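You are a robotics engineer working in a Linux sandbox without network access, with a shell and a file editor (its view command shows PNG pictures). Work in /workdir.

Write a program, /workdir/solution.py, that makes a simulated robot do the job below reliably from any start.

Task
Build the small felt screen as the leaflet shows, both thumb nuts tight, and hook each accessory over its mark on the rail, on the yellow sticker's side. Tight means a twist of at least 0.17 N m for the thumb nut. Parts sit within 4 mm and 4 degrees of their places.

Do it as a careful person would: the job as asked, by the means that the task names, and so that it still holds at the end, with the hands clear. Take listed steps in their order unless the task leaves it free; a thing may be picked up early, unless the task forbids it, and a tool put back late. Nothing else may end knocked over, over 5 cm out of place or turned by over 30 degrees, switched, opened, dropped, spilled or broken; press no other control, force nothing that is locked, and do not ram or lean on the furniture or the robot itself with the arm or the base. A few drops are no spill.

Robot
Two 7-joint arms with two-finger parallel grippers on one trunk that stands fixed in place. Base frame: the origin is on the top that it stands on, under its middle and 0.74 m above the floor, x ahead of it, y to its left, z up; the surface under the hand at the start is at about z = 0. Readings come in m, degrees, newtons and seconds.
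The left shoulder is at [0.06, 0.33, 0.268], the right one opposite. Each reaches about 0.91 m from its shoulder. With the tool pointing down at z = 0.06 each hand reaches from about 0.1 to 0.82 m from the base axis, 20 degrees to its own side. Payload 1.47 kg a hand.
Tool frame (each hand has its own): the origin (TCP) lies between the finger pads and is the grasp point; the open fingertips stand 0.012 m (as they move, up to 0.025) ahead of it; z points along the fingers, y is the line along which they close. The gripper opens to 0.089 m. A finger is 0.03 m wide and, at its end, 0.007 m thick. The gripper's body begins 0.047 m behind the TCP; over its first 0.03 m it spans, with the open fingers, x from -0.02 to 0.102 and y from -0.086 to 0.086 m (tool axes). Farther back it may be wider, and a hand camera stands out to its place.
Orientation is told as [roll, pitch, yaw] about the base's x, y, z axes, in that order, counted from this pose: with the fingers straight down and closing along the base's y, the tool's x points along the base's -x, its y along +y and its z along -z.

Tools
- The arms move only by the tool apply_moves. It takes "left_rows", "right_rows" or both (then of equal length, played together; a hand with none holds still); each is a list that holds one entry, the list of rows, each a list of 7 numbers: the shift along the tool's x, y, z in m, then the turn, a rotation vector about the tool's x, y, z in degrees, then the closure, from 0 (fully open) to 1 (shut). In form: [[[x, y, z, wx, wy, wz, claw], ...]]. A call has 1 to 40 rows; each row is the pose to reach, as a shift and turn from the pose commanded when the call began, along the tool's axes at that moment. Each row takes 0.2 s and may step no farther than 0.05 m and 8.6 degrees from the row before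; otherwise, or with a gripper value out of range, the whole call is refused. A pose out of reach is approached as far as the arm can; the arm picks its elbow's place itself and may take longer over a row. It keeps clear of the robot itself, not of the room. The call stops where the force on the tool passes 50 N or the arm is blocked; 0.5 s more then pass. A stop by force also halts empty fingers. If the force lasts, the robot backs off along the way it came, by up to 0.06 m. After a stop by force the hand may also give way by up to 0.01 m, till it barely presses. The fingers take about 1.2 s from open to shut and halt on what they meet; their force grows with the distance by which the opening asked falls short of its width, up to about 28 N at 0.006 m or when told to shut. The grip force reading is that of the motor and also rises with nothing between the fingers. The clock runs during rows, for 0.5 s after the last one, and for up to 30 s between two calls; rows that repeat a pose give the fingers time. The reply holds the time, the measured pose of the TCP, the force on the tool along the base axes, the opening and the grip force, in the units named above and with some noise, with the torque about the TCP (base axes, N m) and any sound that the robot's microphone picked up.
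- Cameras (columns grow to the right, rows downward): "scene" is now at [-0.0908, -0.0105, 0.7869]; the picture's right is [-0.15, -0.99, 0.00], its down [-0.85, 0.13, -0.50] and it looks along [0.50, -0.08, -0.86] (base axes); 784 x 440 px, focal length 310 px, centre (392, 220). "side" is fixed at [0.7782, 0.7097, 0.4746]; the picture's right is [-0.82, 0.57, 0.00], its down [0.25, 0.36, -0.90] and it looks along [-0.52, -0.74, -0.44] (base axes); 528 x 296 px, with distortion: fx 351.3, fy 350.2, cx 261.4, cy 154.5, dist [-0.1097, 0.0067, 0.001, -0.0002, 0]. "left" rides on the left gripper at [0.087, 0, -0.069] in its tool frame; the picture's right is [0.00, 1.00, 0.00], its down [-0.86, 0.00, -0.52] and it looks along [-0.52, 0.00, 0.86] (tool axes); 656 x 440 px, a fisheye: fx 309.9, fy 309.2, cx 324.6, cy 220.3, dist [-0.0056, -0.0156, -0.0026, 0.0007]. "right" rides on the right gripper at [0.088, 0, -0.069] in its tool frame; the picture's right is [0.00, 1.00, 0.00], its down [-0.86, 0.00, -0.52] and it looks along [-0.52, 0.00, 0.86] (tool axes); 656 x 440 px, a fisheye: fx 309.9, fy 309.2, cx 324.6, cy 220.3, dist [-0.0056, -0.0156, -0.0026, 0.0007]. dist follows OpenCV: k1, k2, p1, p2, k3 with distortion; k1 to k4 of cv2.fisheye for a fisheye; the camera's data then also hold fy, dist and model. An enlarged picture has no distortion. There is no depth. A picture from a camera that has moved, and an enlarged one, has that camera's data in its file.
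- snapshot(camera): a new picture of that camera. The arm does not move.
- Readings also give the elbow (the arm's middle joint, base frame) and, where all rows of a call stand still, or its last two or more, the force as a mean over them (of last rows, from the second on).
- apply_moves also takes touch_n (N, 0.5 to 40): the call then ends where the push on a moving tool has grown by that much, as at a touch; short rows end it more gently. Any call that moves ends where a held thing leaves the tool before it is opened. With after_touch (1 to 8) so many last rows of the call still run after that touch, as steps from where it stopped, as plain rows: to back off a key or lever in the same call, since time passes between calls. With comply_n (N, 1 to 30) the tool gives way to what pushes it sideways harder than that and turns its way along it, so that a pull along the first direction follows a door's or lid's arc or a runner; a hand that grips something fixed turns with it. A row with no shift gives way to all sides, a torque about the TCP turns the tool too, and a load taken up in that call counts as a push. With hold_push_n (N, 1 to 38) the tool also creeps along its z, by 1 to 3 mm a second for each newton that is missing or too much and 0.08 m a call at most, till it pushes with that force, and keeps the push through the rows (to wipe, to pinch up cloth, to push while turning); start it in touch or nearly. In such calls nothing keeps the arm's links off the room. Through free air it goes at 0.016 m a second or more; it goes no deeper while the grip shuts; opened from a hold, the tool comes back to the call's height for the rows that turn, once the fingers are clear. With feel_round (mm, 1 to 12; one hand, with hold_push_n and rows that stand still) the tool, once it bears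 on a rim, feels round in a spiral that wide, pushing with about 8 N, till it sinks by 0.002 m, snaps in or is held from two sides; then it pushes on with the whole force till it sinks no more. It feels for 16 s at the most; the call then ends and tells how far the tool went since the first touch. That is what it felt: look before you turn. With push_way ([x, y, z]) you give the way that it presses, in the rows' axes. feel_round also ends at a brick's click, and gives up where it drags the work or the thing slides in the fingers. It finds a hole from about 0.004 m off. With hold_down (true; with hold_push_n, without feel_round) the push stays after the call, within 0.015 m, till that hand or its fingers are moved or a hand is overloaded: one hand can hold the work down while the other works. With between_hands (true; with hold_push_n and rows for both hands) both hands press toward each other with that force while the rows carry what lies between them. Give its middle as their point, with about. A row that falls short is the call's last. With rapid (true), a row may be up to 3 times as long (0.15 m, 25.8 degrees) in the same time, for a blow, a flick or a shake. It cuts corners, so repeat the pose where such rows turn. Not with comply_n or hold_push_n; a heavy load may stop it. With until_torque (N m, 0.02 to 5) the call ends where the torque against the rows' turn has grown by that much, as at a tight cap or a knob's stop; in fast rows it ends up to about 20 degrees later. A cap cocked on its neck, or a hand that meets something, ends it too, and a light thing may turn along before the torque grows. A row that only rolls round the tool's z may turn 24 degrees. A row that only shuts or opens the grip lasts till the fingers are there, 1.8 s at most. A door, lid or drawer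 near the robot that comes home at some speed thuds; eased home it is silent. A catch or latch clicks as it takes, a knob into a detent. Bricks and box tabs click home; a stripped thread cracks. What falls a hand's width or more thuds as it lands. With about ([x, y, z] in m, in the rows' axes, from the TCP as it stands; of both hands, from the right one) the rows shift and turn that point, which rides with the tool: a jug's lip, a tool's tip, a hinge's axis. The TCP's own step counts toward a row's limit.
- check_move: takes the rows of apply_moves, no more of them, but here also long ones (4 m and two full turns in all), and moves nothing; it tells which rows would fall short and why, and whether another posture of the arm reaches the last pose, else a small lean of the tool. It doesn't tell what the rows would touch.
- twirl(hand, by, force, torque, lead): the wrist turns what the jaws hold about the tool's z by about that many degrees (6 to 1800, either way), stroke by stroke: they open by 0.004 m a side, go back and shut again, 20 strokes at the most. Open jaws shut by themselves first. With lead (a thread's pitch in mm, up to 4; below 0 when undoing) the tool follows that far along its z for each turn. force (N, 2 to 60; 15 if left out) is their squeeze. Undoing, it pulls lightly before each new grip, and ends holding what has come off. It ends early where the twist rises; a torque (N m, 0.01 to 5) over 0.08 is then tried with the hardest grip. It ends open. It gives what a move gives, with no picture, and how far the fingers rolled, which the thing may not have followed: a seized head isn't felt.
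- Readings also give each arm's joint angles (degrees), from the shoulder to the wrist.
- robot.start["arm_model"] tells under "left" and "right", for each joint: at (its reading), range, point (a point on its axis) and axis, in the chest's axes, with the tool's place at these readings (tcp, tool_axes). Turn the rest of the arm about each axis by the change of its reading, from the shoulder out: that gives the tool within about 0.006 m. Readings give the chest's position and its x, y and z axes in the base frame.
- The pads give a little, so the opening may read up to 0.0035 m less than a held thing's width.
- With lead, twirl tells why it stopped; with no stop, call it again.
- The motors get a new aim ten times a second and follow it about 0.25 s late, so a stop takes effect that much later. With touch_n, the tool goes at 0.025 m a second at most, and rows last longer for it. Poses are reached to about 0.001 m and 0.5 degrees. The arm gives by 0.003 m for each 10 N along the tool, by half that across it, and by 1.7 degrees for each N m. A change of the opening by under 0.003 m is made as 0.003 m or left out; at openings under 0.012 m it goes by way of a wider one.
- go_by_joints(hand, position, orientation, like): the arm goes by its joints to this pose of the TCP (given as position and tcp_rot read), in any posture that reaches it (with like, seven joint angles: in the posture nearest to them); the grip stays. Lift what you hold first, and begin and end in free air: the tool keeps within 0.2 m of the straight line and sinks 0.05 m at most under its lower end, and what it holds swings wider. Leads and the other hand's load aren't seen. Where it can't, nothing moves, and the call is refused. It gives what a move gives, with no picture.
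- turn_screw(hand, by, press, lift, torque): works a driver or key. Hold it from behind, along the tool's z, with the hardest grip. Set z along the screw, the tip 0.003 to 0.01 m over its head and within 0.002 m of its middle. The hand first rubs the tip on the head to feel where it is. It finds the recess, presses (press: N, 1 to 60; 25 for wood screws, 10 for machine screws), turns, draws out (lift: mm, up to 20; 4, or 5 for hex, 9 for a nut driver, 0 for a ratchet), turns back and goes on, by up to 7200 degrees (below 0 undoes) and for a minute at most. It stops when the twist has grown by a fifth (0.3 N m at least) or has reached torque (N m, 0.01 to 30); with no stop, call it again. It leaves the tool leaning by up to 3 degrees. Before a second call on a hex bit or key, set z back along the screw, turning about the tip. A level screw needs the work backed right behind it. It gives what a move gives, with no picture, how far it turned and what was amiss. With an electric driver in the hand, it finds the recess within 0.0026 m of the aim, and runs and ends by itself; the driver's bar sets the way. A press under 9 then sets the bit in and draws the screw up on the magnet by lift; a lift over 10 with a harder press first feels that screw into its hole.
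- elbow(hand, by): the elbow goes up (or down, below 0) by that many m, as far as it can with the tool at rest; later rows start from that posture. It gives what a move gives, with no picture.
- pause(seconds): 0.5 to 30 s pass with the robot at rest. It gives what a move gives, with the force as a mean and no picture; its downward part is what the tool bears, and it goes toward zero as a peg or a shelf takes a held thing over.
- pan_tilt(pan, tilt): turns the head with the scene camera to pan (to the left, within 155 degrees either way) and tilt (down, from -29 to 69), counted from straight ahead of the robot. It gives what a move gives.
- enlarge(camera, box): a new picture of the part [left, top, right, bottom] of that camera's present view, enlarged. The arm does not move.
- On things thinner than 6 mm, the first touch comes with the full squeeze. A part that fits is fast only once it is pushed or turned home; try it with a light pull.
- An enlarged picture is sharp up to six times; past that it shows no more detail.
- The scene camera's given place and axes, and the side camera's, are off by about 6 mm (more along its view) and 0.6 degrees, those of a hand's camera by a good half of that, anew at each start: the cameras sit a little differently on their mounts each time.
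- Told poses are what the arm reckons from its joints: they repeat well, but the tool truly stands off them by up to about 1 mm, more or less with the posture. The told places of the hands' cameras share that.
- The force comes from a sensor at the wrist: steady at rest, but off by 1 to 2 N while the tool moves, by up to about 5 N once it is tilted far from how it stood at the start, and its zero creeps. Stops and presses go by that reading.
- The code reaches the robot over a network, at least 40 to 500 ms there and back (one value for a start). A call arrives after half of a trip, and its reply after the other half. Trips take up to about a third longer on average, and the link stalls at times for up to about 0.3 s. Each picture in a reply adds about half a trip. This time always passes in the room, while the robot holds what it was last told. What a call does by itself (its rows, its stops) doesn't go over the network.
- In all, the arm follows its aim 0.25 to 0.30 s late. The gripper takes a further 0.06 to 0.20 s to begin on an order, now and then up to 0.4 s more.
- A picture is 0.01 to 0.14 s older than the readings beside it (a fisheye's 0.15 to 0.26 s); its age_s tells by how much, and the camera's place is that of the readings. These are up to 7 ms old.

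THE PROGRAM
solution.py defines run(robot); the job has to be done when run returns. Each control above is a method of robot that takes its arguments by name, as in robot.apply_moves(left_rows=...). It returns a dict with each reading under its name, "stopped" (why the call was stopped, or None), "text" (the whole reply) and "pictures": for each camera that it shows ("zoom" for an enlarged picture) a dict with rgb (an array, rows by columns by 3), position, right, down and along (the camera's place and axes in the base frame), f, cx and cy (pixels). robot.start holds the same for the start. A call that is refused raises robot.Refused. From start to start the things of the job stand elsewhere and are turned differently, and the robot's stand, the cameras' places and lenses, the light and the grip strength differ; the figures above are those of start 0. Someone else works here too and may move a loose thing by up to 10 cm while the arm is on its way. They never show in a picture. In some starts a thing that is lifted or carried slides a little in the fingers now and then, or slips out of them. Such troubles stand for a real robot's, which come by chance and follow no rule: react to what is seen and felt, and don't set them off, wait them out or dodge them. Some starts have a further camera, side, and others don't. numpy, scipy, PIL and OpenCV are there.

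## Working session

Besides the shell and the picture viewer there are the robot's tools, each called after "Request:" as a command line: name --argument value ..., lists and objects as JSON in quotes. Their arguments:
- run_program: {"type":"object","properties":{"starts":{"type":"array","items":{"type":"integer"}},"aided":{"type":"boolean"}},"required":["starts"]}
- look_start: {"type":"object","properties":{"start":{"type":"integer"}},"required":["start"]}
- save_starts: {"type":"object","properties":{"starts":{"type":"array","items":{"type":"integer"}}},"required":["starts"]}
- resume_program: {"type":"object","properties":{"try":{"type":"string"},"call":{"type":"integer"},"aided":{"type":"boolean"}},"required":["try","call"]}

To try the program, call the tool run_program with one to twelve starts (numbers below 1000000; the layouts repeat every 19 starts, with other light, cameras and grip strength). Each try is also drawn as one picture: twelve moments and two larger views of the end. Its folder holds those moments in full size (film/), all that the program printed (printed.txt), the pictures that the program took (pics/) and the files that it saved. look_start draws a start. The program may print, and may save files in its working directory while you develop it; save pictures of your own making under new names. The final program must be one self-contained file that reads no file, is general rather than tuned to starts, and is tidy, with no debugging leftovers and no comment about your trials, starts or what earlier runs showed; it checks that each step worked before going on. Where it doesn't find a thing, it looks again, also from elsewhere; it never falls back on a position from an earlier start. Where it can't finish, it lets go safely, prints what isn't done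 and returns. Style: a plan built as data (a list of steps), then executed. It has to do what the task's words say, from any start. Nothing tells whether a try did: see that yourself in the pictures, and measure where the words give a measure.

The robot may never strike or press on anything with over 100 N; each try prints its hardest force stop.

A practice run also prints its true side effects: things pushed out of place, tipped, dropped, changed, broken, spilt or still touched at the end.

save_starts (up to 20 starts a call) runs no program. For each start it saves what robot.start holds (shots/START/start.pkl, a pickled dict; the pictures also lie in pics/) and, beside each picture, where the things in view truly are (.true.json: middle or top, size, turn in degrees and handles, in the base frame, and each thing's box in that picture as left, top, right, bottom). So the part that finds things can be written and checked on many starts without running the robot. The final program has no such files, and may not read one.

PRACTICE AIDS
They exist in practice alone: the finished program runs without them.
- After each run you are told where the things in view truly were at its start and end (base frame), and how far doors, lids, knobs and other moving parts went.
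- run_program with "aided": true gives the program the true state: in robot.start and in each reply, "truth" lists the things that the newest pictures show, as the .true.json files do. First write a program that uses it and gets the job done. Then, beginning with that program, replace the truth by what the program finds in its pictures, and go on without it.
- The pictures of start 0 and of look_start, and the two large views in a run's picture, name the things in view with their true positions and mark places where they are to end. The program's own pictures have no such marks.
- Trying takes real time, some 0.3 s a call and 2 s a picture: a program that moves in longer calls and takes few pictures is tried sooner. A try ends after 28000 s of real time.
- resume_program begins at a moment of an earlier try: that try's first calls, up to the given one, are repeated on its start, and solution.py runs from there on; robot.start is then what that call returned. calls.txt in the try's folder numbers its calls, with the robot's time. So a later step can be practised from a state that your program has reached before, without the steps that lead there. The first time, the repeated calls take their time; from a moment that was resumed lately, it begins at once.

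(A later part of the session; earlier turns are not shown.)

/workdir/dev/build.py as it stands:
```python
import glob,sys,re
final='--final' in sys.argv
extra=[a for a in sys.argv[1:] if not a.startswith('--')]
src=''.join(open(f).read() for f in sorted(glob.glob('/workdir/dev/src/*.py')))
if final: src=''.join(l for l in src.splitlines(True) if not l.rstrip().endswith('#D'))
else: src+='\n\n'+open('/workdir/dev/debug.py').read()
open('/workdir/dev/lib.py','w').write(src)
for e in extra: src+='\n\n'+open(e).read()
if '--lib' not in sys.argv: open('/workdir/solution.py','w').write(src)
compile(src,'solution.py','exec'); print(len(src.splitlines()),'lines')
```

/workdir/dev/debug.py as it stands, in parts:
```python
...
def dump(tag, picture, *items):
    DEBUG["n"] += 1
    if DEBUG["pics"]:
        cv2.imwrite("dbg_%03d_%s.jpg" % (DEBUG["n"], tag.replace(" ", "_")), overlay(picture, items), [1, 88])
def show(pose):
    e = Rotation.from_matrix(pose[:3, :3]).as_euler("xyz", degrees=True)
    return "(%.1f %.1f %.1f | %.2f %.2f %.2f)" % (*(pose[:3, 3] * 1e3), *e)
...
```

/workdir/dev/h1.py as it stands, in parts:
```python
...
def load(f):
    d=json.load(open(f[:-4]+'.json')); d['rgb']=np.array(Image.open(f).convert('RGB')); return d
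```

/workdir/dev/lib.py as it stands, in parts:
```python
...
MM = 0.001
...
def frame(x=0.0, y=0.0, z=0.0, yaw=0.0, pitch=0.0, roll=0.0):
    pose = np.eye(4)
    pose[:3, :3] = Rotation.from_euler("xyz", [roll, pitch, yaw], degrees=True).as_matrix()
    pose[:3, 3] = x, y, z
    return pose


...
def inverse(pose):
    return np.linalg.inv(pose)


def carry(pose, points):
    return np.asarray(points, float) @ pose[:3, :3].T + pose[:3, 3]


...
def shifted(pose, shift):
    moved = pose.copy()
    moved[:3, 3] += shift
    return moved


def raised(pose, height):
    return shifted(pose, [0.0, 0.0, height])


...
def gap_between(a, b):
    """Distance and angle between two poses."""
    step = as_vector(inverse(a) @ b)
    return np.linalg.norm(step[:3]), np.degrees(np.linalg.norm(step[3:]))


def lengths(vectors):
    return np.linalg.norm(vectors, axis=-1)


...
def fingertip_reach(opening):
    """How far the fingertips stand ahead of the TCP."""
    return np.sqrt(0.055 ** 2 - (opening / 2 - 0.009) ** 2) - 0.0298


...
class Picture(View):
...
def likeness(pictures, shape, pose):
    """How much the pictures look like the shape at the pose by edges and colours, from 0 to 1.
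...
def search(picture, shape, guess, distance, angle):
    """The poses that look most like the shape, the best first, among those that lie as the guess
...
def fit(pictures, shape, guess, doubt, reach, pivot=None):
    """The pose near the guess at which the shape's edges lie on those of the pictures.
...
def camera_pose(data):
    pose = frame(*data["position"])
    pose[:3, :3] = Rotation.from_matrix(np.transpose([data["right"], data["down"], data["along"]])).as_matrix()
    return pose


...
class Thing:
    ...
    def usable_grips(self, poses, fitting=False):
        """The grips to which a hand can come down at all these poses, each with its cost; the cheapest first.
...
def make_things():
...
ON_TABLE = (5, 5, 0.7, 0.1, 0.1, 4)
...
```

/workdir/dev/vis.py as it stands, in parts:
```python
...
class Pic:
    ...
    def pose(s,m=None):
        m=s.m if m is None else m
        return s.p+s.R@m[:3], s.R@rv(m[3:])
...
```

Request:
run_program --starts '[150,151,152,153,154,155,156,157,158,159,160,161]' --aided false

```text
start 150: the program ran to its end; ended at 1519 s after 843 calls; force stops 0; side effects: none; picture: runs/048_start150/film.png
truly, at the start (base frame, m): screen foot middle [0.317, 0.039, 0.016], turned -88.0 degrees; grooved post middle [0.303, -0.352, 0.101], turned -83.0 degrees; grooved post middle [0.372, -0.344, 0.101], turned -83.0 degrees; grey felt panel middle [0.309, -0.24, 0.045], turned 13.0 degrees; blue felt panel middle [0.298, -0.193, 0.045], turned 13.0 degrees; top rail middle [0.429, 0.027, 0.007], turned -94.0 degrees; pen cup middle [0.402, 0.362, 0.047], turned -116.0 degrees; card pocket middle [0.216, 0.031, 0.034], turned 175.0 degrees; clip dish middle [0.171, 0.437, 0.027], turned 176.0 degrees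; headset hook middle [0.51, 0.194, 0.037], turned -17.0 degrees; thumb nut middle [0.132, 0.129, 0.011], turned 121.0 degrees; thumb nut middle [0.418, 0.498, 0.011], turned -5.0 degrees; panel holder middle [0.304, -0.217, 0.014], turned -77.0 degrees; leaflet middle [0.663, 0.073, 0.133], turned -91.0 degrees; post holder middle [0.338, -0.348, 0.014], turned -83.0 degrees
truly, at the end (base frame, m): screen foot middle [0.317, 0.039, 0.016], turned -88.0 degrees; grooved post middle [0.334, -0.11, 0.099], turned -89.0 degrees; grooved post middle [0.325, 0.19, 0.099], turned -89.0 degrees; grey felt panel middle [0.33, 0.039, 0.065], turned -88.0 degrees; blue felt panel middle [0.33, 0.04, 0.131], turned -88.0 degrees; top rail middle [0.33, 0.04, 0.172], turned 92.0 degrees; pen cup middle [0.307, 0.136, 0.135], turned -88.0 degrees; card pocket middle [0.314, 0.071, 0.148], turned -88.0 degrees; clip dish middle [0.308, 0.009, 0.155], turned -88.0 degrees; headset hook middle [0.311, -0.058, 0.145], turned -88.0 degrees; thumb nut middle [0.334, -0.11, 0.19], turned -170.0 degrees; thumb nut middle [0.325, 0.19, 0.19], turned -29.0 degrees

start 151: the program ran to its end; ended at 2114 s after 1308 calls; force stops 0; side effects: none; picture: runs/048_start151/film.png
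truly, at the start (base frame, m): screen foot middle [0.344, -0.09, 0.016], turned -96.0 degrees; grooved post middle [0.188, -0.484, 0.101], turned -83.0 degrees; grooved post middle [0.257, -0.476, 0.101], turned -83.0 degrees; grey felt panel middle [0.382, -0.363, 0.045], turned -1.0 degrees; blue felt panel middle [0.383, -0.315, 0.045], turned -1.0 degrees; top rail middle [0.199, -0.066, 0.007], turned -98.0 degrees; pen cup middle [0.4, 0.292, 0.047], turned -12.0 degrees; card pocket middle [0.179, 0.233, 0.034], turned -76.0 degrees; clip dish middle [0.47, 0.166, 0.027], turned 120.0 degrees; headset hook middle [0.274, 0.196, 0.037], turned -148.0 degrees; thumb nut middle [0.51, -0.091, 0.011], turned -23.0 degrees; thumb nut middle [0.481, 0.071, 0.011], turned -116.0 degrees; panel holder middle [0.382, -0.339, 0.014], turned -91.0 degrees; leaflet middle [0.663, -0.014, 0.133], turned -92.0 degrees; post holder middle [0.222, -0.48, 0.014], turned -83.0 degrees
truly, at the end (base frame, m): screen foot middle [0.344, -0.09, 0.016], turned -96.0 degrees; grooved post middle [0.341, -0.241, 0.099], turned -97.0 degrees; grooved post middle [0.372, 0.057, 0.099], turned -97.0 degrees; grey felt panel middle [0.357, -0.091, 0.065], turned -96.0 degrees; blue felt panel middle [0.356, -0.092, 0.131], turned -96.0 degrees; top rail middle [0.357, -0.091, 0.172], turned -96.0 degrees; pen cup middle [0.4, 0.292, 0.047], turned -12.0 degrees; card pocket middle [0.115, 0.186, 0.024], turned -80.0 degrees; clip dish middle [0.47, 0.166, 0.027], turned 120.0 degrees; headset hook middle [0.274, 0.196, 0.037], turned -148.0 degrees; thumb nut middle [0.372, 0.057, 0.19], turned -82.0 degrees; thumb nut middle [0.341, -0.241, 0.19], turned -147.0 degrees
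rail at +0 mm along the foot: the rail slipped out of the fingers
card pocket at -32 mm along the foot: the right hand fell short (out of reach)
card pocket at -32 mm along the foot: the card pocket slipped out of the fingers
card pocket at -32 mm along the foot: the grip on the card pocket failed
card pocket at -32 mm along the foot: the grip on the card pocket failed
card pocket at -32 mm along the foot: the grip on the card pocket failed
card pocket at -32 mm along the foot: the grip on the card pocket failed
card pocket at -32 mm along the foot: the grip on the card pocket failed
not done: card pocket at -32 mm along the foot
not done: pen cup at -96 mm along the foot
not done: headset hook at +96 mm along the foot
not done: clip dish at +32 mm along the foot

start 152: the program ran to its end; ended at 1556 s after 819 calls; force stops 0; side effects: none; picture: runs/048_start152/film.png
truly, at the start (base frame, m): screen foot middle [0.315, -0.002, 0.016], turned -94.0 degrees; grooved post middle [0.405, -0.431, 0.101], turned -70.0 degrees; grooved post middle [0.47, -0.407, 0.101], turned -70.0 degrees; grey felt panel middle [0.376, -0.324, 0.045], turned 0.0 degrees; blue felt panel middle [0.376, -0.276, 0.045], turned 0.0 degrees; top rail middle [0.411, -0.079, 0.007], turned -89.0 degrees; pen cup middle [0.554, 0.354, 0.047], turned 100.0 degrees; card pocket middle [0.16, 0.014, 0.034], turned 38.0 degrees; clip dish middle [0.216, 0.302, 0.027], turned -62.0 degrees; headset hook middle [0.507, 0.272, 0.037], turned -69.0 degrees; thumb nut middle [0.167, 0.129, 0.011], turned 93.0 degrees; thumb nut middle [0.331, 0.392, 0.011], turned 13.0 degrees; leaflet middle [0.592, -0.033, 0.133], turned -88.0 degrees; panel holder middle [0.376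, -0.3, 0.014], turned -90.0 degrees
truly, at the end (base frame, m): screen foot middle [0.315, -0.002, 0.016], turned -94.0 degrees; grooved post middle [0.316, -0.153, 0.099], turned 85.0 degrees; grooved post middle [0.338, 0.147, 0.099], turned 85.0 degrees; grey felt panel middle [0.327, -0.003, 0.065], turned -94.0 degrees; blue felt panel middle [0.327, -0.003, 0.131], turned -94.0 degrees; top rail middle [0.327, -0.002, 0.172], turned -95.0 degrees; pen cup middle [0.316, 0.095, 0.135], turned -95.0 degrees; card pocket middle [0.315, 0.03, 0.148], turned -95.0 degrees; clip dish middle [0.302, -0.033, 0.155], turned -95.0 degrees; headset hook middle [0.297, -0.096, 0.145], turned -95.0 degrees; thumb nut middle [0.338, 0.147, 0.19], turned -143.0 degrees; thumb nut middle [0.316, -0.153, 0.19], turned 138.0 degrees

start 153: the program ran to its end; ended at 1597 s after 853 calls; force stops 0; side effects: none; picture: runs/048_start153/film.png
truly, at the start (base frame, m): screen foot middle [0.329, -0.377, 0.016], turned -91.0 degrees; grooved post middle [0.637, -0.652, 0.101], turned -23.0 degrees; grooved post middle [0.664, -0.587, 0.101], turned -23.0 degrees; grey felt panel middle [0.683, -0.437, 0.045], turned 57.0 degrees; blue felt panel middle [0.643, -0.411, 0.045], turned 57.0 degrees; top rail middle [0.507, -0.243, 0.007], turned -46.0 degrees; pen cup middle [0.275, 0.089, 0.047], turned 64.0 degrees; card pocket middle [0.446, -0.083, 0.034], turned 155.0 degrees; clip dish middle [0.157, -0.135, 0.027], turned 177.0 degrees; headset hook middle [0.287, -0.07, 0.037], turned -116.0 degrees; thumb nut middle [0.344, 0.025, 0.011], turned 49.0 degrees; thumb nut middle [0.167, 0.017, 0.011], turned 33.0 degrees; leaflet middle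 [0.624, -0.038, 0.133], turned -47.0 degrees; panel holder middle [0.663, -0.424, 0.014], turned -33.0 degrees; post holder middle [0.65, -0.62, 0.014], turned -23.0 degrees
truly, at the end (base frame, m): screen foot middle [0.329, -0.377, 0.016], turned -91.0 degrees; grooved post middle [0.34, -0.528, 0.099], turned 88.0 degrees; grooved post middle [0.343, -0.227, 0.099], turned -92.0 degrees; grey felt panel middle [0.341, -0.377, 0.065], turned -91.0 degrees; blue felt panel middle [0.342, -0.377, 0.131], turned -91.0 degrees; top rail middle [0.342, -0.377, 0.172], turned 90.0 degrees; pen cup middle [0.324, -0.282, 0.135], turned -90.0 degrees; card pocket middle [0.328, -0.346, 0.148], turned -90.0 degrees; clip dish middle [0.319, -0.409, 0.155], turned -90.0 degrees; headset hook middle [0.318, -0.473, 0.145], turned -90.0 degrees; thumb nut middle [0.34, -0.528, 0.19], turned -5.0 degrees; thumb nut middle [0.343, -0.227, 0.19], turned -178.0 degrees

start 154: the program ran to its end; ended at 1660 s after 908 calls; force stops 0; side effects: none; picture: runs/048_start154/film.png
truly, at the start (base frame, m): screen foot middle [0.403, -0.203, 0.016], turned -45.0 degrees; grooved post middle [0.605, -0.539, 0.101], turned -63.0 degrees; grooved post middle [0.667, -0.507, 0.101], turned -63.0 degrees; grey felt panel middle [0.694, -0.354, 0.045], turned 41.0 degrees; blue felt panel middle [0.662, -0.318, 0.045], turned 41.0 degrees; top rail middle [0.35, -0.395, 0.007], turned -17.0 degrees; pen cup middle [0.288, 0.092, 0.047], turned 113.0 degrees; card pocket middle [0.17, -0.289, 0.034], turned 41.0 degrees; clip dish middle [0.116, 0.04, 0.027], turned 55.0 degrees; headset hook middle [0.167, 0.185, 0.037], turned 128.0 degrees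; thumb nut middle [0.507, -0.09, 0.011], turned -130.0 degrees; thumb nut middle [0.157, -0.068, 0.011], turned -84.0 degrees; leaflet middle [0.631, 0.011, 0.133], turned -47.0 degrees; panel holder middle [0.678, -0.336, 0.014], turned -49.0 degrees; post holder middle [0.636, -0.523, 0.014], turned -63.0 degrees
truly, at the end (base frame, m): screen foot middle [0.403, -0.203, 0.016], turned -45.0 degrees; grooved post middle [0.306, -0.088, 0.099], turned -46.0 degrees; grooved post middle [0.517, -0.301, 0.099], turned 134.0 degrees; grey felt panel middle [0.412, -0.195, 0.065], turned -45.0 degrees; blue felt panel middle [0.412, -0.194, 0.131], turned -45.0 degrees; top rail middle [0.411, -0.194, 0.172], turned 135.0 degrees; pen cup middle [0.331, -0.14, 0.135], turned -45.0 degrees; card pocket middle [0.379, -0.182, 0.148], turned -45.0 degrees; clip dish middle [0.419, -0.233, 0.155], turned -45.0 degrees; headset hook middle [0.463, -0.278, 0.145], turned -45.0 degrees; thumb nut middle [0.517, -0.301, 0.19], turned -107.0 degrees; thumb nut middle [0.306, -0.088, 0.19], turned -33.0 degrees

start 155: the program ran to its end; ended at 1961 s after 1209 calls; force stops 0; side effects: none; picture: runs/048_start155/film.png
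truly, at the start (base frame, m): screen foot middle [0.28, -0.033, 0.016], turned -94.0 degrees; grooved post middle [0.359, -0.45, 0.101], turned -59.0 degrees; grooved post middle [0.419, -0.415, 0.101], turned -59.0 degrees; grey felt panel middle [0.305, -0.294, 0.045], turned -1.0 degrees; blue felt panel middle [0.306, -0.246, 0.045], turned -1.0 degrees; top rail middle [0.433, -0.036, 0.007], turned -91.0 degrees; pen cup middle [0.4, 0.192, 0.047], turned -36.0 degrees; card pocket middle [0.532, 0.366, 0.034], turned -173.0 degrees; clip dish middle [0.4, 0.388, 0.027], turned 157.0 degrees; headset hook middle [0.505, 0.02, 0.037], turned 11.0 degrees; thumb nut middle [0.145, 0.288, 0.011], turned 39.0 degrees; thumb nut middle [0.136, 0.096, 0.011], turned -179.0 degrees; panel holder middle [0.305, -0.27, 0.014], turned -91.0 degrees; post holder middle [0.389, -0.433, 0.014], turned -59.0 degrees; leaflet middle [0.644, -0.006, 0.133], turned -88.0 degrees
truly, at the end (base frame, m): screen foot middle [0.28, -0.033, 0.016], turned -94.0 degrees; grooved post middle [0.281, -0.183, 0.099], turned 85.0 degrees; grooved post middle [0.303, 0.115, 0.099], turned 85.0 degrees; grey felt panel middle [0.292, -0.034, 0.065], turned -94.0 degrees; blue felt panel middle [0.292, -0.033, 0.131], turned -94.0 degrees; top rail middle [0.293, -0.033, 0.172], turned -94.0 degrees; pen cup middle [0.281, 0.062, 0.135], turned -94.0 degrees; card pocket middle [0.281, 0.0, 0.148], turned -94.0 degrees; clip dish middle [0.268, -0.064, 0.155], turned -94.0 degrees; headset hook middle [0.263, -0.127, 0.145], turned -94.0 degrees; thumb nut middle [0.281, -0.183, 0.19], turned -21.0 degrees; thumb nut middle [0.303, 0.115, 0.19], turned -56.0 degrees
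nut at +150 mm along the foot: the first nut is not where it was

start 156: the program ran to its end; ended at 1444 s after 946 calls; force stops 0; side effects: none; picture: runs/048_start156/film.png
truly, at the start (base frame, m): screen foot middle [0.207, -0.043, 0.016], turned 119.0 degrees; grooved post middle [0.365, -0.422, 0.101], turned -103.0 degrees; grooved post middle [0.433, -0.438, 0.101], turned -103.0 degrees; grey felt panel middle [0.482, -0.326, 0.045], turned 16.0 degrees; blue felt panel middle [0.469, -0.28, 0.045], turned 16.0 degrees; top rail middle [0.389, 0.043, 0.007], turned -93.0 degrees; pen cup middle [0.307, 0.288, 0.047], turned 118.0 degrees; card pocket middle [0.131, 0.198, 0.034], turned -174.0 degrees; clip dish middle [0.426, 0.413, 0.027], turned -7.0 degrees; headset hook middle [0.468, 0.216, 0.037], turned -149.0 degrees; thumb nut middle [0.45, -0.054, 0.011], turned 105.0 degrees; thumb nut middle [0.501, 0.046, 0.011], turned 127.0 degrees; panel holder middle [0.476, -0.303, 0.014], turned -74.0 degrees; leaflet middle [0.648, 0.084, 0.133], turned -90.0 degrees; post holder middle [0.399, -0.43, 0.014], turned -103.0 degrees
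truly, at the end (base frame, m): screen foot middle [0.207, -0.043, 0.016], turned 119.0 degrees; grooved post middle [0.269, -0.18, 0.099], turned -62.0 degrees; grooved post middle [0.123, 0.082, 0.099], turned -62.0 degrees; grey felt panel middle [0.196, -0.049, 0.065], turned 119.0 degrees; blue felt panel middle [0.196, -0.05, 0.131], turned 119.0 degrees; top rail middle [0.196, -0.051, 0.172], turned 119.0 degrees; pen cup middle [0.258, -0.125, 0.135], turned 119.0 degrees; card pocket middle [0.224, -0.071, 0.148], turned 119.0 degrees; clip dish middle [0.2, -0.011, 0.155], turned 119.0 degrees; headset hook middle [0.169, 0.043, 0.145], turned 119.0 degrees; thumb nut middle [0.27, -0.18, 0.19], turned 22.0 degrees; thumb nut middle [0.123, 0.082, 0.19], turned 161.0 degrees

start 157: the program ran to its end; ended at 1754 s after 998 calls; force stops 0; side effects: none; picture: runs/048_start157/film.png
truly, at the start (base frame, m): screen foot middle [0.347, -0.035, 0.016], turned -93.0 degrees; grooved post middle [0.268, -0.439, 0.101], turned -99.0 degrees; grooved post middle [0.337, -0.45, 0.101], turned -99.0 degrees; grey felt panel middle [0.409, -0.367, 0.045], turned -6.0 degrees; blue felt panel middle [0.413, -0.319, 0.045], turned -6.0 degrees; top rail middle [0.435, -0.05, 0.007], turned -90.0 degrees; pen cup middle [0.443, 0.309, 0.047], turned 146.0 degrees; card pocket middle [0.556, 0.295, 0.034], turned -98.0 degrees; clip dish middle [0.107, 0.081, 0.027], turned 132.0 degrees; headset hook middle [0.335, 0.335, 0.037], turned -16.0 degrees; thumb nut middle [0.249, 0.204, 0.011], turned -163.0 degrees; thumb nut middle [0.367, 0.255, 0.011], turned 54.0 degrees; panel holder middle [0.411, -0.343, 0.014], turned -96.0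 degrees; leaflet middle [0.621, 0.007, 0.133], turned -106.0 degrees; post holder middle [0.302, -0.444, 0.014], turned -99.0 degrees
truly, at the end (base frame, m): screen foot middle [0.347, -0.035, 0.016], turned -93.0 degrees; grooved post middle [0.35, -0.186, 0.099], turned 86.0 degrees; grooved post middle [0.368, 0.114, 0.099], turned 86.0 degrees; grey felt panel middle [0.359, -0.036, 0.065], turned -93.0 degrees; blue felt panel middle [0.359, -0.035, 0.131], turned -93.0 degrees; top rail middle [0.36, -0.035, 0.172], turned 87.0 degrees; pen cup middle [0.347, 0.062, 0.135], turned -93.0 degrees; card pocket middle [0.347, -0.003, 0.148], turned -93.0 degrees; clip dish middle [0.335, -0.066, 0.155], turned -93.0 degrees; headset hook middle [0.332, -0.13, 0.145], turned -93.0 degrees; thumb nut middle [0.35, -0.186, 0.19], turned -118.0 degrees; thumb nut middle [0.368, 0.114, 0.19], turned 88.0 degrees
headset hook at +96 mm along the foot: the headset hook does not sit at its place

start 158: the program ran to its end; ended at 2019 s after 1327 calls; force stops 0; side effects: none; picture: runs/048_start158/film.png
truly, at the start (base frame, m): screen foot middle [0.231, -0.066, 0.016], turned -98.0 degrees; grooved post middle [0.261, -0.436, 0.101], turned -61.0 degrees; grooved post middle [0.322, -0.402, 0.101], turned -61.0 degrees; grey felt panel middle [0.395, -0.322, 0.045], turned 0.0 degrees; blue felt panel middle [0.395, -0.274, 0.045], turned 0.0 degrees; top rail middle [0.435, -0.098, 0.007], turned -127.0 degrees; pen cup middle [0.29, 0.381, 0.047], turned 19.0 degrees; card pocket middle [0.483, 0.359, 0.034], turned 53.0 degrees; clip dish middle [0.251, 0.268, 0.027], turned -118.0 degrees; headset hook middle [0.445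, 0.162, 0.037], turned 175.0 degrees; thumb nut middle [0.36, 0.407, 0.011], turned 75.0 degrees; thumb nut middle [0.435, 0.075, 0.011], turned -122.0 degrees; panel holder middle [0.395, -0.298, 0.014], turned -90.0 degrees; leaflet middle [0.664, -0.009, 0.133], turned -89.0 degrees; post holder middle [0.292, -0.419, 0.014], turned -61.0 degrees
truly, at the end (base frame, m): screen foot middle [0.231, -0.066, 0.016], turned -98.0 degrees; grooved post middle [0.222, -0.216, 0.099], turned -99.0 degrees; grooved post middle [0.266, 0.081, 0.099], turned -99.0 degrees; grey felt panel middle [0.244, -0.068, 0.065], turned 82.0 degrees; blue felt panel middle [0.244, -0.067, 0.131], turned 82.0 degrees; top rail middle [0.244, -0.068, 0.172], turned -98.0 degrees; pen cup middle [0.239, 0.029, 0.135], turned -98.0 degrees; card pocket middle [0.234, -0.034, 0.148], turned -98.0 degrees; clip dish middle [0.217, -0.096, 0.155], turned -98.0 degrees; headset hook middle [0.208, -0.159, 0.145], turned -98.0 degrees; thumb nut middle [0.221, -0.216, 0.19], turned 81.0 degrees; thumb nut middle [0.266, 0.081, 0.19], turned 54.0 degrees
clip dish at +32 mm along the foot: the clip dish does not sit at its place

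start 159: the program ran to its end; ended at 1473 s after 855 calls; force stops 0; side effects: none; picture: runs/048_start159/film.png
truly, at the start (base frame, m): screen foot middle [0.272, -0.054, 0.016], turned 61.0 degrees; grooved post middle [0.251, -0.404, 0.101], turned -105.0 degrees; grooved post middle [0.319, -0.422, 0.101], turned -105.0 degrees; grey felt panel middle [0.462, -0.337, 0.045], turned -3.0 degrees; blue felt panel middle [0.465, -0.289, 0.045], turned -3.0 degrees; top rail middle [0.447, -0.059, 0.007], turned -90.0 degrees; pen cup middle [0.435, 0.181, 0.047], turned 127.0 degrees; card pocket middle [0.306, 0.275, 0.034], turned -137.0 degrees; clip dish middle [0.324, 0.186, 0.027], turned 73.0 degrees; headset hook middle [0.579, 0.303, 0.037], turned 98.0 degrees; thumb nut middle [0.496, 0.088, 0.011], turned -137.0 degrees; thumb nut middle [0.402, 0.291, 0.011], turned 83.0 degrees; panel holder middle [0.464, -0.313, 0.014], turned -93.0 degrees; leaflet middle [0.639, -0.04, 0.133], turned -89.0 degrees; post holder middle [0.285, -0.413, 0.014], turned -105.0 degrees
truly, at the end (base frame, m): screen foot middle [0.272, -0.054, 0.016], turned 61.0 degrees; grooved post middle [0.334, 0.083, 0.099], turned -120.0 degrees; grooved post middle [0.189, -0.179, 0.099], turned 60.0 degrees; grey felt panel middle [0.261, -0.048, 0.065], turned 61.0 degrees; blue felt panel middle [0.261, -0.048, 0.131], turned 61.0 degrees; top rail middle [0.261, -0.049, 0.172], turned -119.0 degrees; pen cup middle [0.231, -0.141, 0.135], turned 61.0 degrees; card pocket middle [0.258, -0.083, 0.148], turned 61.0 degrees; clip dish middle [0.296, -0.03, 0.155], turned 61.0 degrees; headset hook middle [0.327, 0.025, 0.145], turned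 61.0 degrees; thumb nut middle [0.189, -0.179, 0.19], turned -159.0 degrees; thumb nut middle [0.334, 0.083, 0.19], turned 63.0 degrees

start 160: the program ran to its end; ended at 1461 s after 892 calls; force stops 0; side effects: none; picture: runs/048_start160/film.png
truly, at the start (base frame, m): screen foot middle [0.189, 0.04, 0.016], turned -99.0 degrees; grooved post middle [0.203, -0.301, 0.101], turned -122.0 degrees; grooved post middle [0.262, -0.339, 0.101], turned -122.0 degrees; grey felt panel middle [0.422, -0.227, 0.045], turned 1.0 degrees; blue felt panel middle [0.421, -0.179, 0.045], turned 1.0 degrees; top rail middle [0.515, 0.093, 0.007], turned 90.0 degrees; pen cup middle [0.337, 0.344, 0.047], turned -148.0 degrees; card pocket middle [0.384, 0.076, 0.034], turned -48.0 degrees; clip dish middle [0.242, 0.392, 0.027], turned -31.0 degrees; headset hook middle [0.359, 0.228, 0.037], turned 62.0 degrees; thumb nut middle [0.491, 0.4, 0.011], turned 89.0 degrees; thumb nut middle [0.334, 0.443, 0.011], turned 35.0 degrees; leaflet middle [0.67, 0.089, 0.133], turned -92.0 degrees; panel holder middle [0.421, -0.203, 0.014], turned -89.0 degrees
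truly, at the end (base frame, m): screen foot middle [0.189, 0.04, 0.016], turned -99.0 degrees; grooved post middle [0.177, -0.11, 0.099], turned -100.0 degrees; grooved post middle [0.225, 0.186, 0.099], turned -100.0 degrees; grey felt panel middle [0.201, 0.039, 0.065], turned 81.0 degrees; blue felt panel middle [0.201, 0.039, 0.131], turned 81.0 degrees; top rail middle [0.201, 0.037, 0.172], turned -99.0 degrees; pen cup middle [0.198, 0.136, 0.135], turned -99.0 degrees; card pocket middle [0.192, 0.072, 0.148], turned -99.0 degrees; clip dish middle [0.174, 0.009, 0.155], turned -99.0 degrees; headset hook middle [0.164, -0.054, 0.145], turned -99.0 degrees; thumb nut middle [0.225, 0.186, 0.19], turned -33.0 degrees; thumb nut middle [0.177, -0.11, 0.19], turned 32.0 degrees

start 161: the program ran to its end; ended at 2043 s after 1658 calls; force stops 0; side effects: none; picture: runs/048_start161/film.png
truly, at the start (base frame, m): screen foot middle [0.236, -0.055, 0.016], turned -120.0 degrees; grooved post middle [0.355, -0.441, 0.101], turned -114.0 degrees; grooved post middle [0.418, -0.47, 0.101], turned -114.0 degrees; grey felt panel middle [0.392, -0.334, 0.045], turned -10.0 degrees; blue felt panel middle [0.4, -0.287, 0.045], turned -10.0 degrees; top rail middle [0.467, -0.062, 0.007], turned -108.0 degrees; pen cup middle [0.511, 0.343, 0.047], turned 125.0 degrees; card pocket middle [0.27, 0.27, 0.034], turned -33.0 degrees; clip dish middle [0.18, 0.376, 0.027], turned -3.0 degrees; headset hook middle [0.42, 0.192, 0.037], turned -166.0 degrees; thumb nut middle [0.231, 0.172, 0.011], turned -178.0 degrees; thumb nut middle [0.123, 0.191, 0.011], turned -63.0 degrees; panel holder middle [0.396, -0.311, 0.014], turned -100.0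 degrees; leaflet middle [0.667, -0.001, 0.133], turned -88.0 degrees
truly, at the end (base frame, m): screen foot middle [0.236, -0.055, 0.016], turned -120.0 degrees; grooved post middle [0.171, -0.191, 0.099], turned 59.0 degrees; grooved post middle [0.321, 0.068, 0.099], turned 59.0 degrees; grey felt panel middle [0.247, -0.061, 0.065], turned 60.0 degrees; blue felt panel middle [0.247, -0.061, 0.131], turned 60.0 degrees; top rail middle [0.247, -0.061, 0.172], turned -120.0 degrees; pen cup middle [0.279, 0.03, 0.135], turned -120.0 degrees; card pocket middle [0.251, -0.027, 0.148], turned -120.0 degrees; clip dish middle [0.212, -0.078, 0.155], turned -120.0 degrees; headset hook middle [0.18, -0.134, 0.145], turned -120.0 degrees; thumb nut middle [0.321, 0.068, 0.19], turned -115.0 degrees; thumb nut middle [0.171, -0.191, 0.19], turned 6.0 degrees
```

```bash
cd /workdir; ls runs/048_start151 runs/048_start151/film | head -40; ls runs/048_start151/pics | tail -n 30 | tr '\n' ' '; grep -n "" runs/048_start151/calls.txt | tail -n 5 | cut -c1-250; cat runs/048_start151/printed.txt | tail -n 15
```

```text
runs/048_start151:
calls.txt
film
film.png
pics
printed.txt
solution.py

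runs/048_start151/film:
00_0s.png
01_47s.png
02_126s.png
03_205s.png
04_318s.png
05_490s.png
06_670s.png
07_872s.png
08_1095s.png
09_1418s.png
10_1759s.png
11_2114s.png
765_zoom.json 765_zoom.png 778_left.json 778_left.png 781_left.json 781_left.png 784_left.json 784_left.png 791_zoom.json 791_zoom.png 795_zoom.json 795_zoom.png 858_zoom.json 858_zoom.png 866_zoom.json 866_zoom.png 887_right.json 887_right.png 896_right.json 896_right.png 905_right.json 905_right.png 912_zoom.json 912_zoom.png 918_zoom.json 918_zoom.png 983_zoom.json 983_zoom.png 991_zoom.json 991_zoom.png 1304:1304 2107.9 s go_by_joints
1305:1305 2109.4 s go_by_joints
1306:1306 2111.0 s go_by_joints
1307:1307 2112.6 s go_by_joints
1308:1308 2113.7 s apply_moves
rail at +0 mm along the foot: the rail slipped out of the fingers
card pocket at -32 mm along the foot: the right hand fell short (out of reach)
card pocket at -32 mm along the foot: the card pocket slipped out of the fingers
card pocket at -32 mm along the foot: the grip on the card pocket failed
card pocket at -32 mm along the foot: the grip on the card pocket failed
card pocket at -32 mm along the foot: the grip on the card pocket failed
card pocket at -32 mm along the foot: the grip on the card pocket failed
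card pocket at -32 mm along the foot: the grip on the card pocket failed
not done: card pocket at -32 mm along the foot
not done: pen cup at -96 mm along the foot
not done: headset hook at +96 mm along the foot
not done: clip dish at +32 mm along the foot
```

View /workdir/runs/048_start151/film.png

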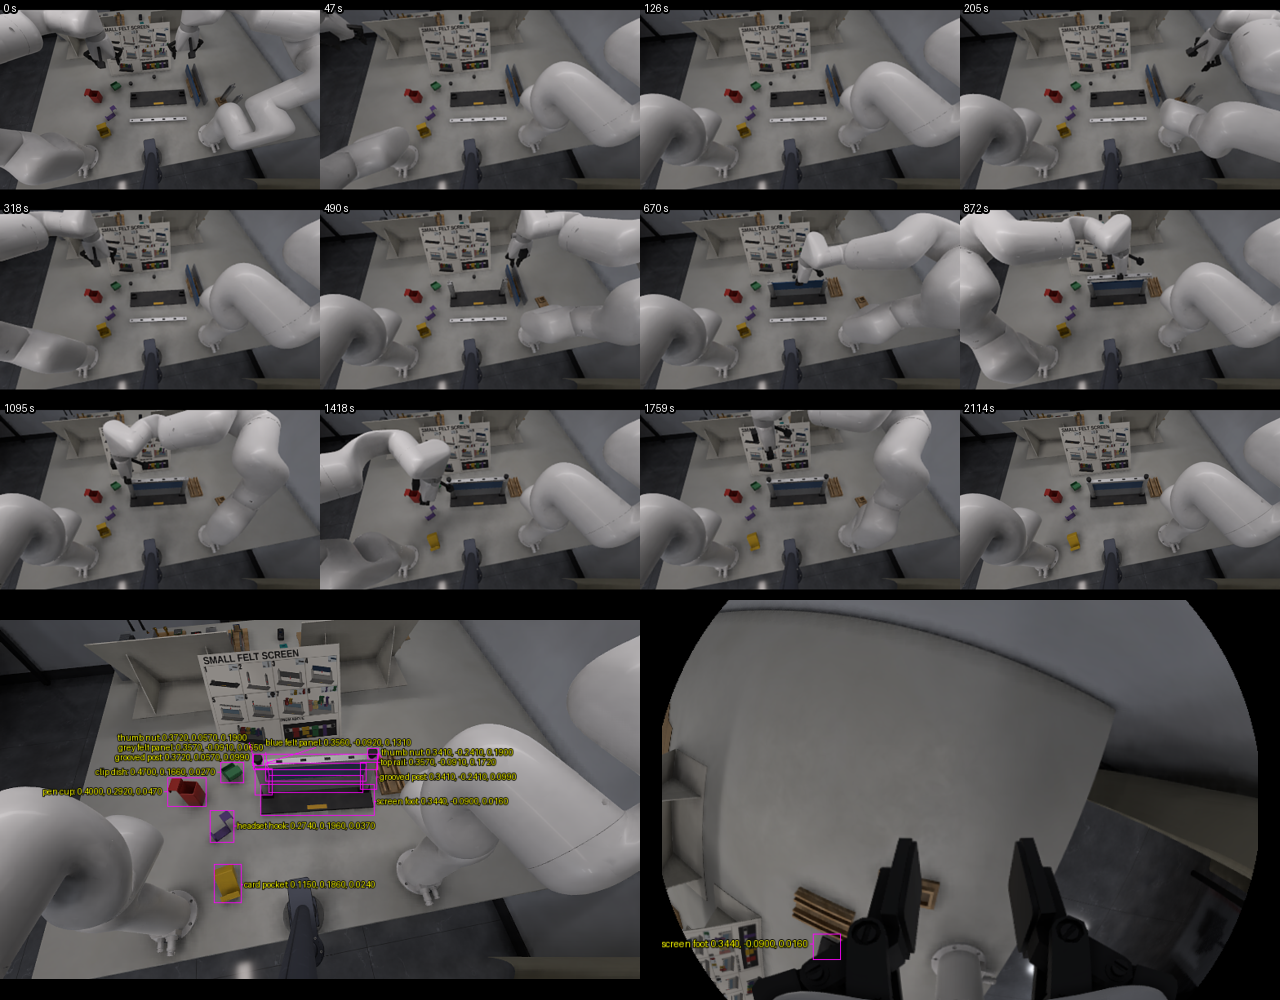

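```bash
cd /workdir && ls runs/048_start151/pics/*.png | sed 's/.*\///' | sort -n | tail -n 52 | tr '\n' ' '; python3 - <<'E'
import cv2,glob,os,numpy as np
fs=sorted(glob.glob('/workdir/runs/048_start151/pics/*.png'),key=lambda f:int(os.path.basename(f).split('_')[0]))
fs=fs[-20:]
ims=[]
for f in fs:
    im=cv2.resize(cv2.imread(f),(300,300)); im=np.clip(im*1.6,0,255).astype(np.uint8); cv2.putText(im,os.path.basename(f)[:-4],(5,20),0,.6,(0,0,255),2); ims.append(im)
cv2.imwrite('/workdir/dev/t.png',np.vstack([np.hstack(ims[i:i+5]) for i in range(0,20,5)]))
E
cat dev/x4.py | head -70
```

```text
622_zoom.png 632_zoom.png 633_right.png 635_zoom.png 636_right.png 653_zoom.png 654_right.png 660_zoom.png 663_zoom.png 677_zoom.png 678_right.png 681_zoom.png 682_right.png 696_zoom.png 697_right.png 762_zoom.png 765_zoom.png 778_left.png 781_left.png 784_left.png 791_zoom.png 795_zoom.png 858_zoom.png 866_zoom.png 887_right.png 896_right.png 905_right.png 912_zoom.png 918_zoom.png 983_zoom.png 991_zoom.png 1013_right.png 1022_right.png 1031_right.png 1040_zoom.png 1046_zoom.png 1110_zoom.png 1119_zoom.png 1140_right.png 1149_right.png 1157_right.png 1166_zoom.png 1172_zoom.png 1231_zoom.png 1240_zoom.png 1262_right.png 1271_right.png 1279_right.png 1285_zoom.png 1291_zoom.png 1353_zoom.png 1362_zoom.png def run(robot):
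    b, resumed = begin(Builder, robot)
    watch(robot.start, 0)
    try:
        if not resumed:
            b.survey(); checkpoint(b, "survey")
        for k, step in enumerate(PLAN):
            if k < len(b.built) - 1: continue
            if not b.perform(step): break
            checkpoint(b, "step%d" % k)
        else:
            for arm in b.arms: b.park(arm)
    except Setback as e:
        log("SETBACK final", str(e))
    evaluate(b)
```

View /workdir/dev/t.png

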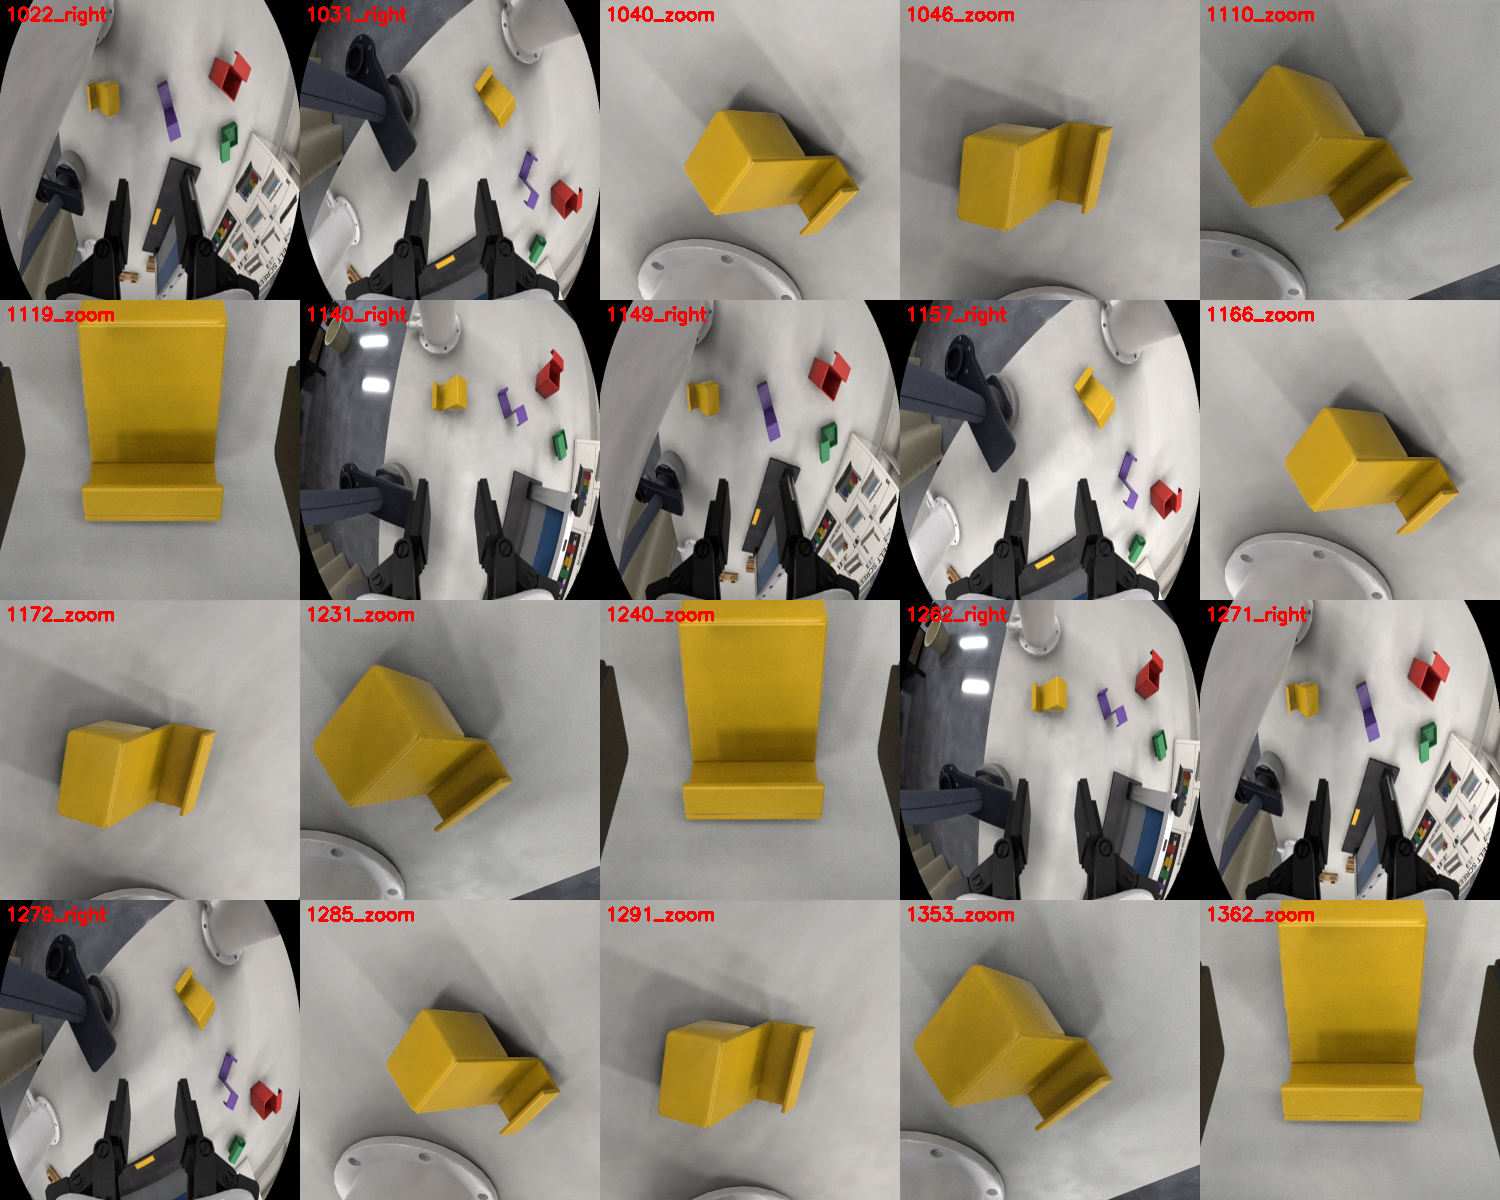

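```bash
cd /workdir && python3 dev/build.py --lib >/dev/null; cat runs/048_start151/pics/1119_zoom.json | cut -c1-600; echo; awk '$1>=935 && $1<=965' runs/048_start151/calls.txt | tr '\n' ';'; cd dev; cat > k20.py <<'E'
import sys; sys.path.insert(0,'/workdir/dev')
import lib,json,cv2
from lib import *
lib.log=lambda *a,**k:None; lib.dump=lambda *a:None
def pic(n):
    d=json.load(open('/workdir/runs/048_start151/pics/%s.json'%n)); d['rgb']=cv2.imread('/workdir/runs/048_start151/pics/%s.png'%n)[...,::-1].copy()
    return d,Picture(d,camera_pose(d),list)
th=make_things()['card pocket']
P=[pic(n)[1] for n in('1040_zoom','1046_zoom')]
for r in th.rests:
    g=shifted(r,(np.array([.115,.186,0])-carry(r,th.shape.middle))*(1,1,0))
    s=list(itertools.islice(search(P[0],th.shape,g,.03,180),2))
    for x in s[:1]:
        p=fit(P,th.shape,x,ON_TABLE,3*MM); print(lib.show(r),'%.2f'%likeness(P,th.shape,p),lib.show(p))
        if likeness(P,th.shape,p)>.5: pose=p
mount=frame(.088,0,-.069); mount[:3,:3]=Rotation.from_matrix(np.transpose([[0,1,0],[-.86,0,-.52],[-.52,0,.86]])).as_matrix()
for n in ('866_zoom','991_zoom','1119_zoom','1240_zoom','1362_zoom'):
    d,p=pic(n); hand=p.eye@inverse(mount); print(n,lib.show(hand),'| in thing',lib.show(inverse(pose)@hand))
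    gs=th.usable_grips([pose,raised(pose,.1)])
    c,g=min(gs,key=lambda e:lengths((pose@e[1].pose-hand)[:2,3])+gap_between(pose@e[1].pose,hand)[1]*MM)
    print('    grip',lib.show(g.pose),g.width,g.opening,c,'world',lib.show(pose@g.pose),'tips',carry(pose@g.pose,(0,0,fingertip_reach(g.width)))*1e3,'in thing',carry(g.pose,(0,0,fingertip_reach(g.width)))*1e3)
pickle_pose=pose
import pickle; pickle.dump(pose,open('k20.pkl','wb'))
E
python3 k20.py
```

```text
{"position": [0.0938, 0.1827, 0.2127], "right": [0.1683, -0.9858, -0.002], "down": [-0.9434, -0.1605, -0.2902], "along": [0.2857, 0.0507, -0.957], "f": 1116.6, "cx": 330.4, "cy": 11.8, "age_s": 0.237}

935 1668.2 s go_by_joints;936 1669.6 s go_by_joints;937 1671.2 s go_by_joints;938 1672.7 s go_by_joints;939 1674.2 s go_by_joints;940 1675.9 s go_by_joints;941 1678.2 s go_by_joints;942 1680.2 s apply_moves;943 1680.4 s check_move;944 1680.5 s check_move;945 1682.9 s go_by_joints;946 1684.5 s go_by_joints;947 1686.8 s go_by_joints;948 1688.3 s go_by_joints;949 1689.7 s go_by_joints;950 1690.9 s apply_moves;951 1691.0 s snapshot;952 1691.3 s check_move;953 1691.4 s check_move;954 1693.3 s go_by_joints;955 1694.7 s go_by_joints;956 1696.3 s go_by_joints;957 1697.8 s go_by_joints;958 1698.8 s go_by_joints;959 1699.9 s apply_moves;960 1700.1 s snapshot;961 1700.4 s check_move;962 1700.5 s check_move;963 1700.7 s check_move;964 1700.9 s check_move;965 1703.3 s go_by_joints;(0.0 0.0 0.0 | 0.00 0.00 0.00) 0.19 (115.4 144.7 0.1 | 0.00 -0.00 -164.33)
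(0.0 0.0 -9.5 | -64.80 0.00 0.00) 0.25 (136.4 187.9 -9.6 | -64.79 0.00 99.10)
(0.0 0.0 25.0 | -0.00 90.00 0.00) 0.22 (156.8 153.6 24.6 | -103.91 89.99 79.65)
(0.0 0.0 25.0 | 0.00 -90.00 0.00) 0.21 (114.4 218.2 25.4 | -72.15 -89.97 134.39)
(0.0 0.0 44.9 | 90.00 0.00 0.00) 0.20 (97.2 210.3 44.4 | 90.01 -0.01 17.36)
(0.0 0.0 59.7 | 138.28 0.00 0.00) 0.52 (122.0 185.4 57.6 | 138.28 -0.04 -79.82)
(0.0 0.0 68.0 | -180.00 0.00 0.00) 0.22 (129.9 195.1 67.9 | 179.99 -0.01 -171.89)
866_zoom (85.9 181.1 101.2 | -179.79 -48.18 9.91) | in thing (-2.1 56.1 -8.4 | 65.00 89.77 -25.04)
    grip (0.0 9.1 47.0 | 90.00 90.00 0.00) 0.048 0.061 6.451452221541537 world (84.6 178.7 28.6 | 179.94 -48.28 10.22) tips [101.54213284 181.72203526  13.23194664] in thing [-4.4408921e-16 -1.4000000e+01  4.7000000e+01]
991_zoom (86.2 181.4 100.7 | 179.83 -47.77 10.11) | in thing (-2.3 55.5 -8.2 | 8.08 89.48 -81.73)
    grip (0.0 9.1 47.0 | 90.00 90.00 0.00) 0.048 0.061 6.451452221541537 world (84.6 178.7 28.6 | 179.94 -48.28 10.22) tips [101.54213284 181.72203526  13.23194664] in thing [-4.4408921e-16 -1.4000000e+01  4.7000000e+01]
1119_zoom (86.3 181.6 101.1 | -179.83 -48.03 9.56) | in thing (-2.6 55.7 -8.6 | 59.79 89.49 -29.95)
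    grip (0.0 9.1 47.0 | 90.00 90.00 0.00) 0.048 0.061 6.451452221541537 world (84.6 178.7 28.6 | 179.94 -48.28 10.22) tips [101.54213284 181.72203526  13.23194664] in thing [-4.4408921e-16 -1.4000000e+01  4.7000000e+01]
1240_zoom (86.3 181.3 101.2 | 179.91 -48.00 9.57) | in thing (-2.2 55.8 -8.7 | 56.44 89.48 -33.04)
    grip (0.0 9.1 47.0 | 90.00 90.00 0.00) 0.048 0.061 6.451452221541537 world (84.6 178.7 28.6 | 179.94 -48.28 10.22) tips [101.54213284 181.72203526  13.23194664] in thing [-4.4408921e-16 -1.4000000e+01  4.7000000e+01]
1362_zoom (86.8 181.3 100.9 | -179.40 -48.29 9.62) | in thing (-2.2 55.2 -8.8 | 91.53 89.60 1.32)
    grip (0.0 9.1 47.0 | 90.00 90.00 0.00) 0.048 0.061 6.451452221541537 world (84.6 178.7 28.6 | 179.94 -48.28 10.22) tips [101.54213284 181.72203526  13.23194664] in thing [-4.4408921e-16 -1.4000000e+01  4.7000000e+01]<sys>:0: UserWarning: Gimbal lock detected. Setting third angle to zero since it is not possible to uniquely determine all angles.
```

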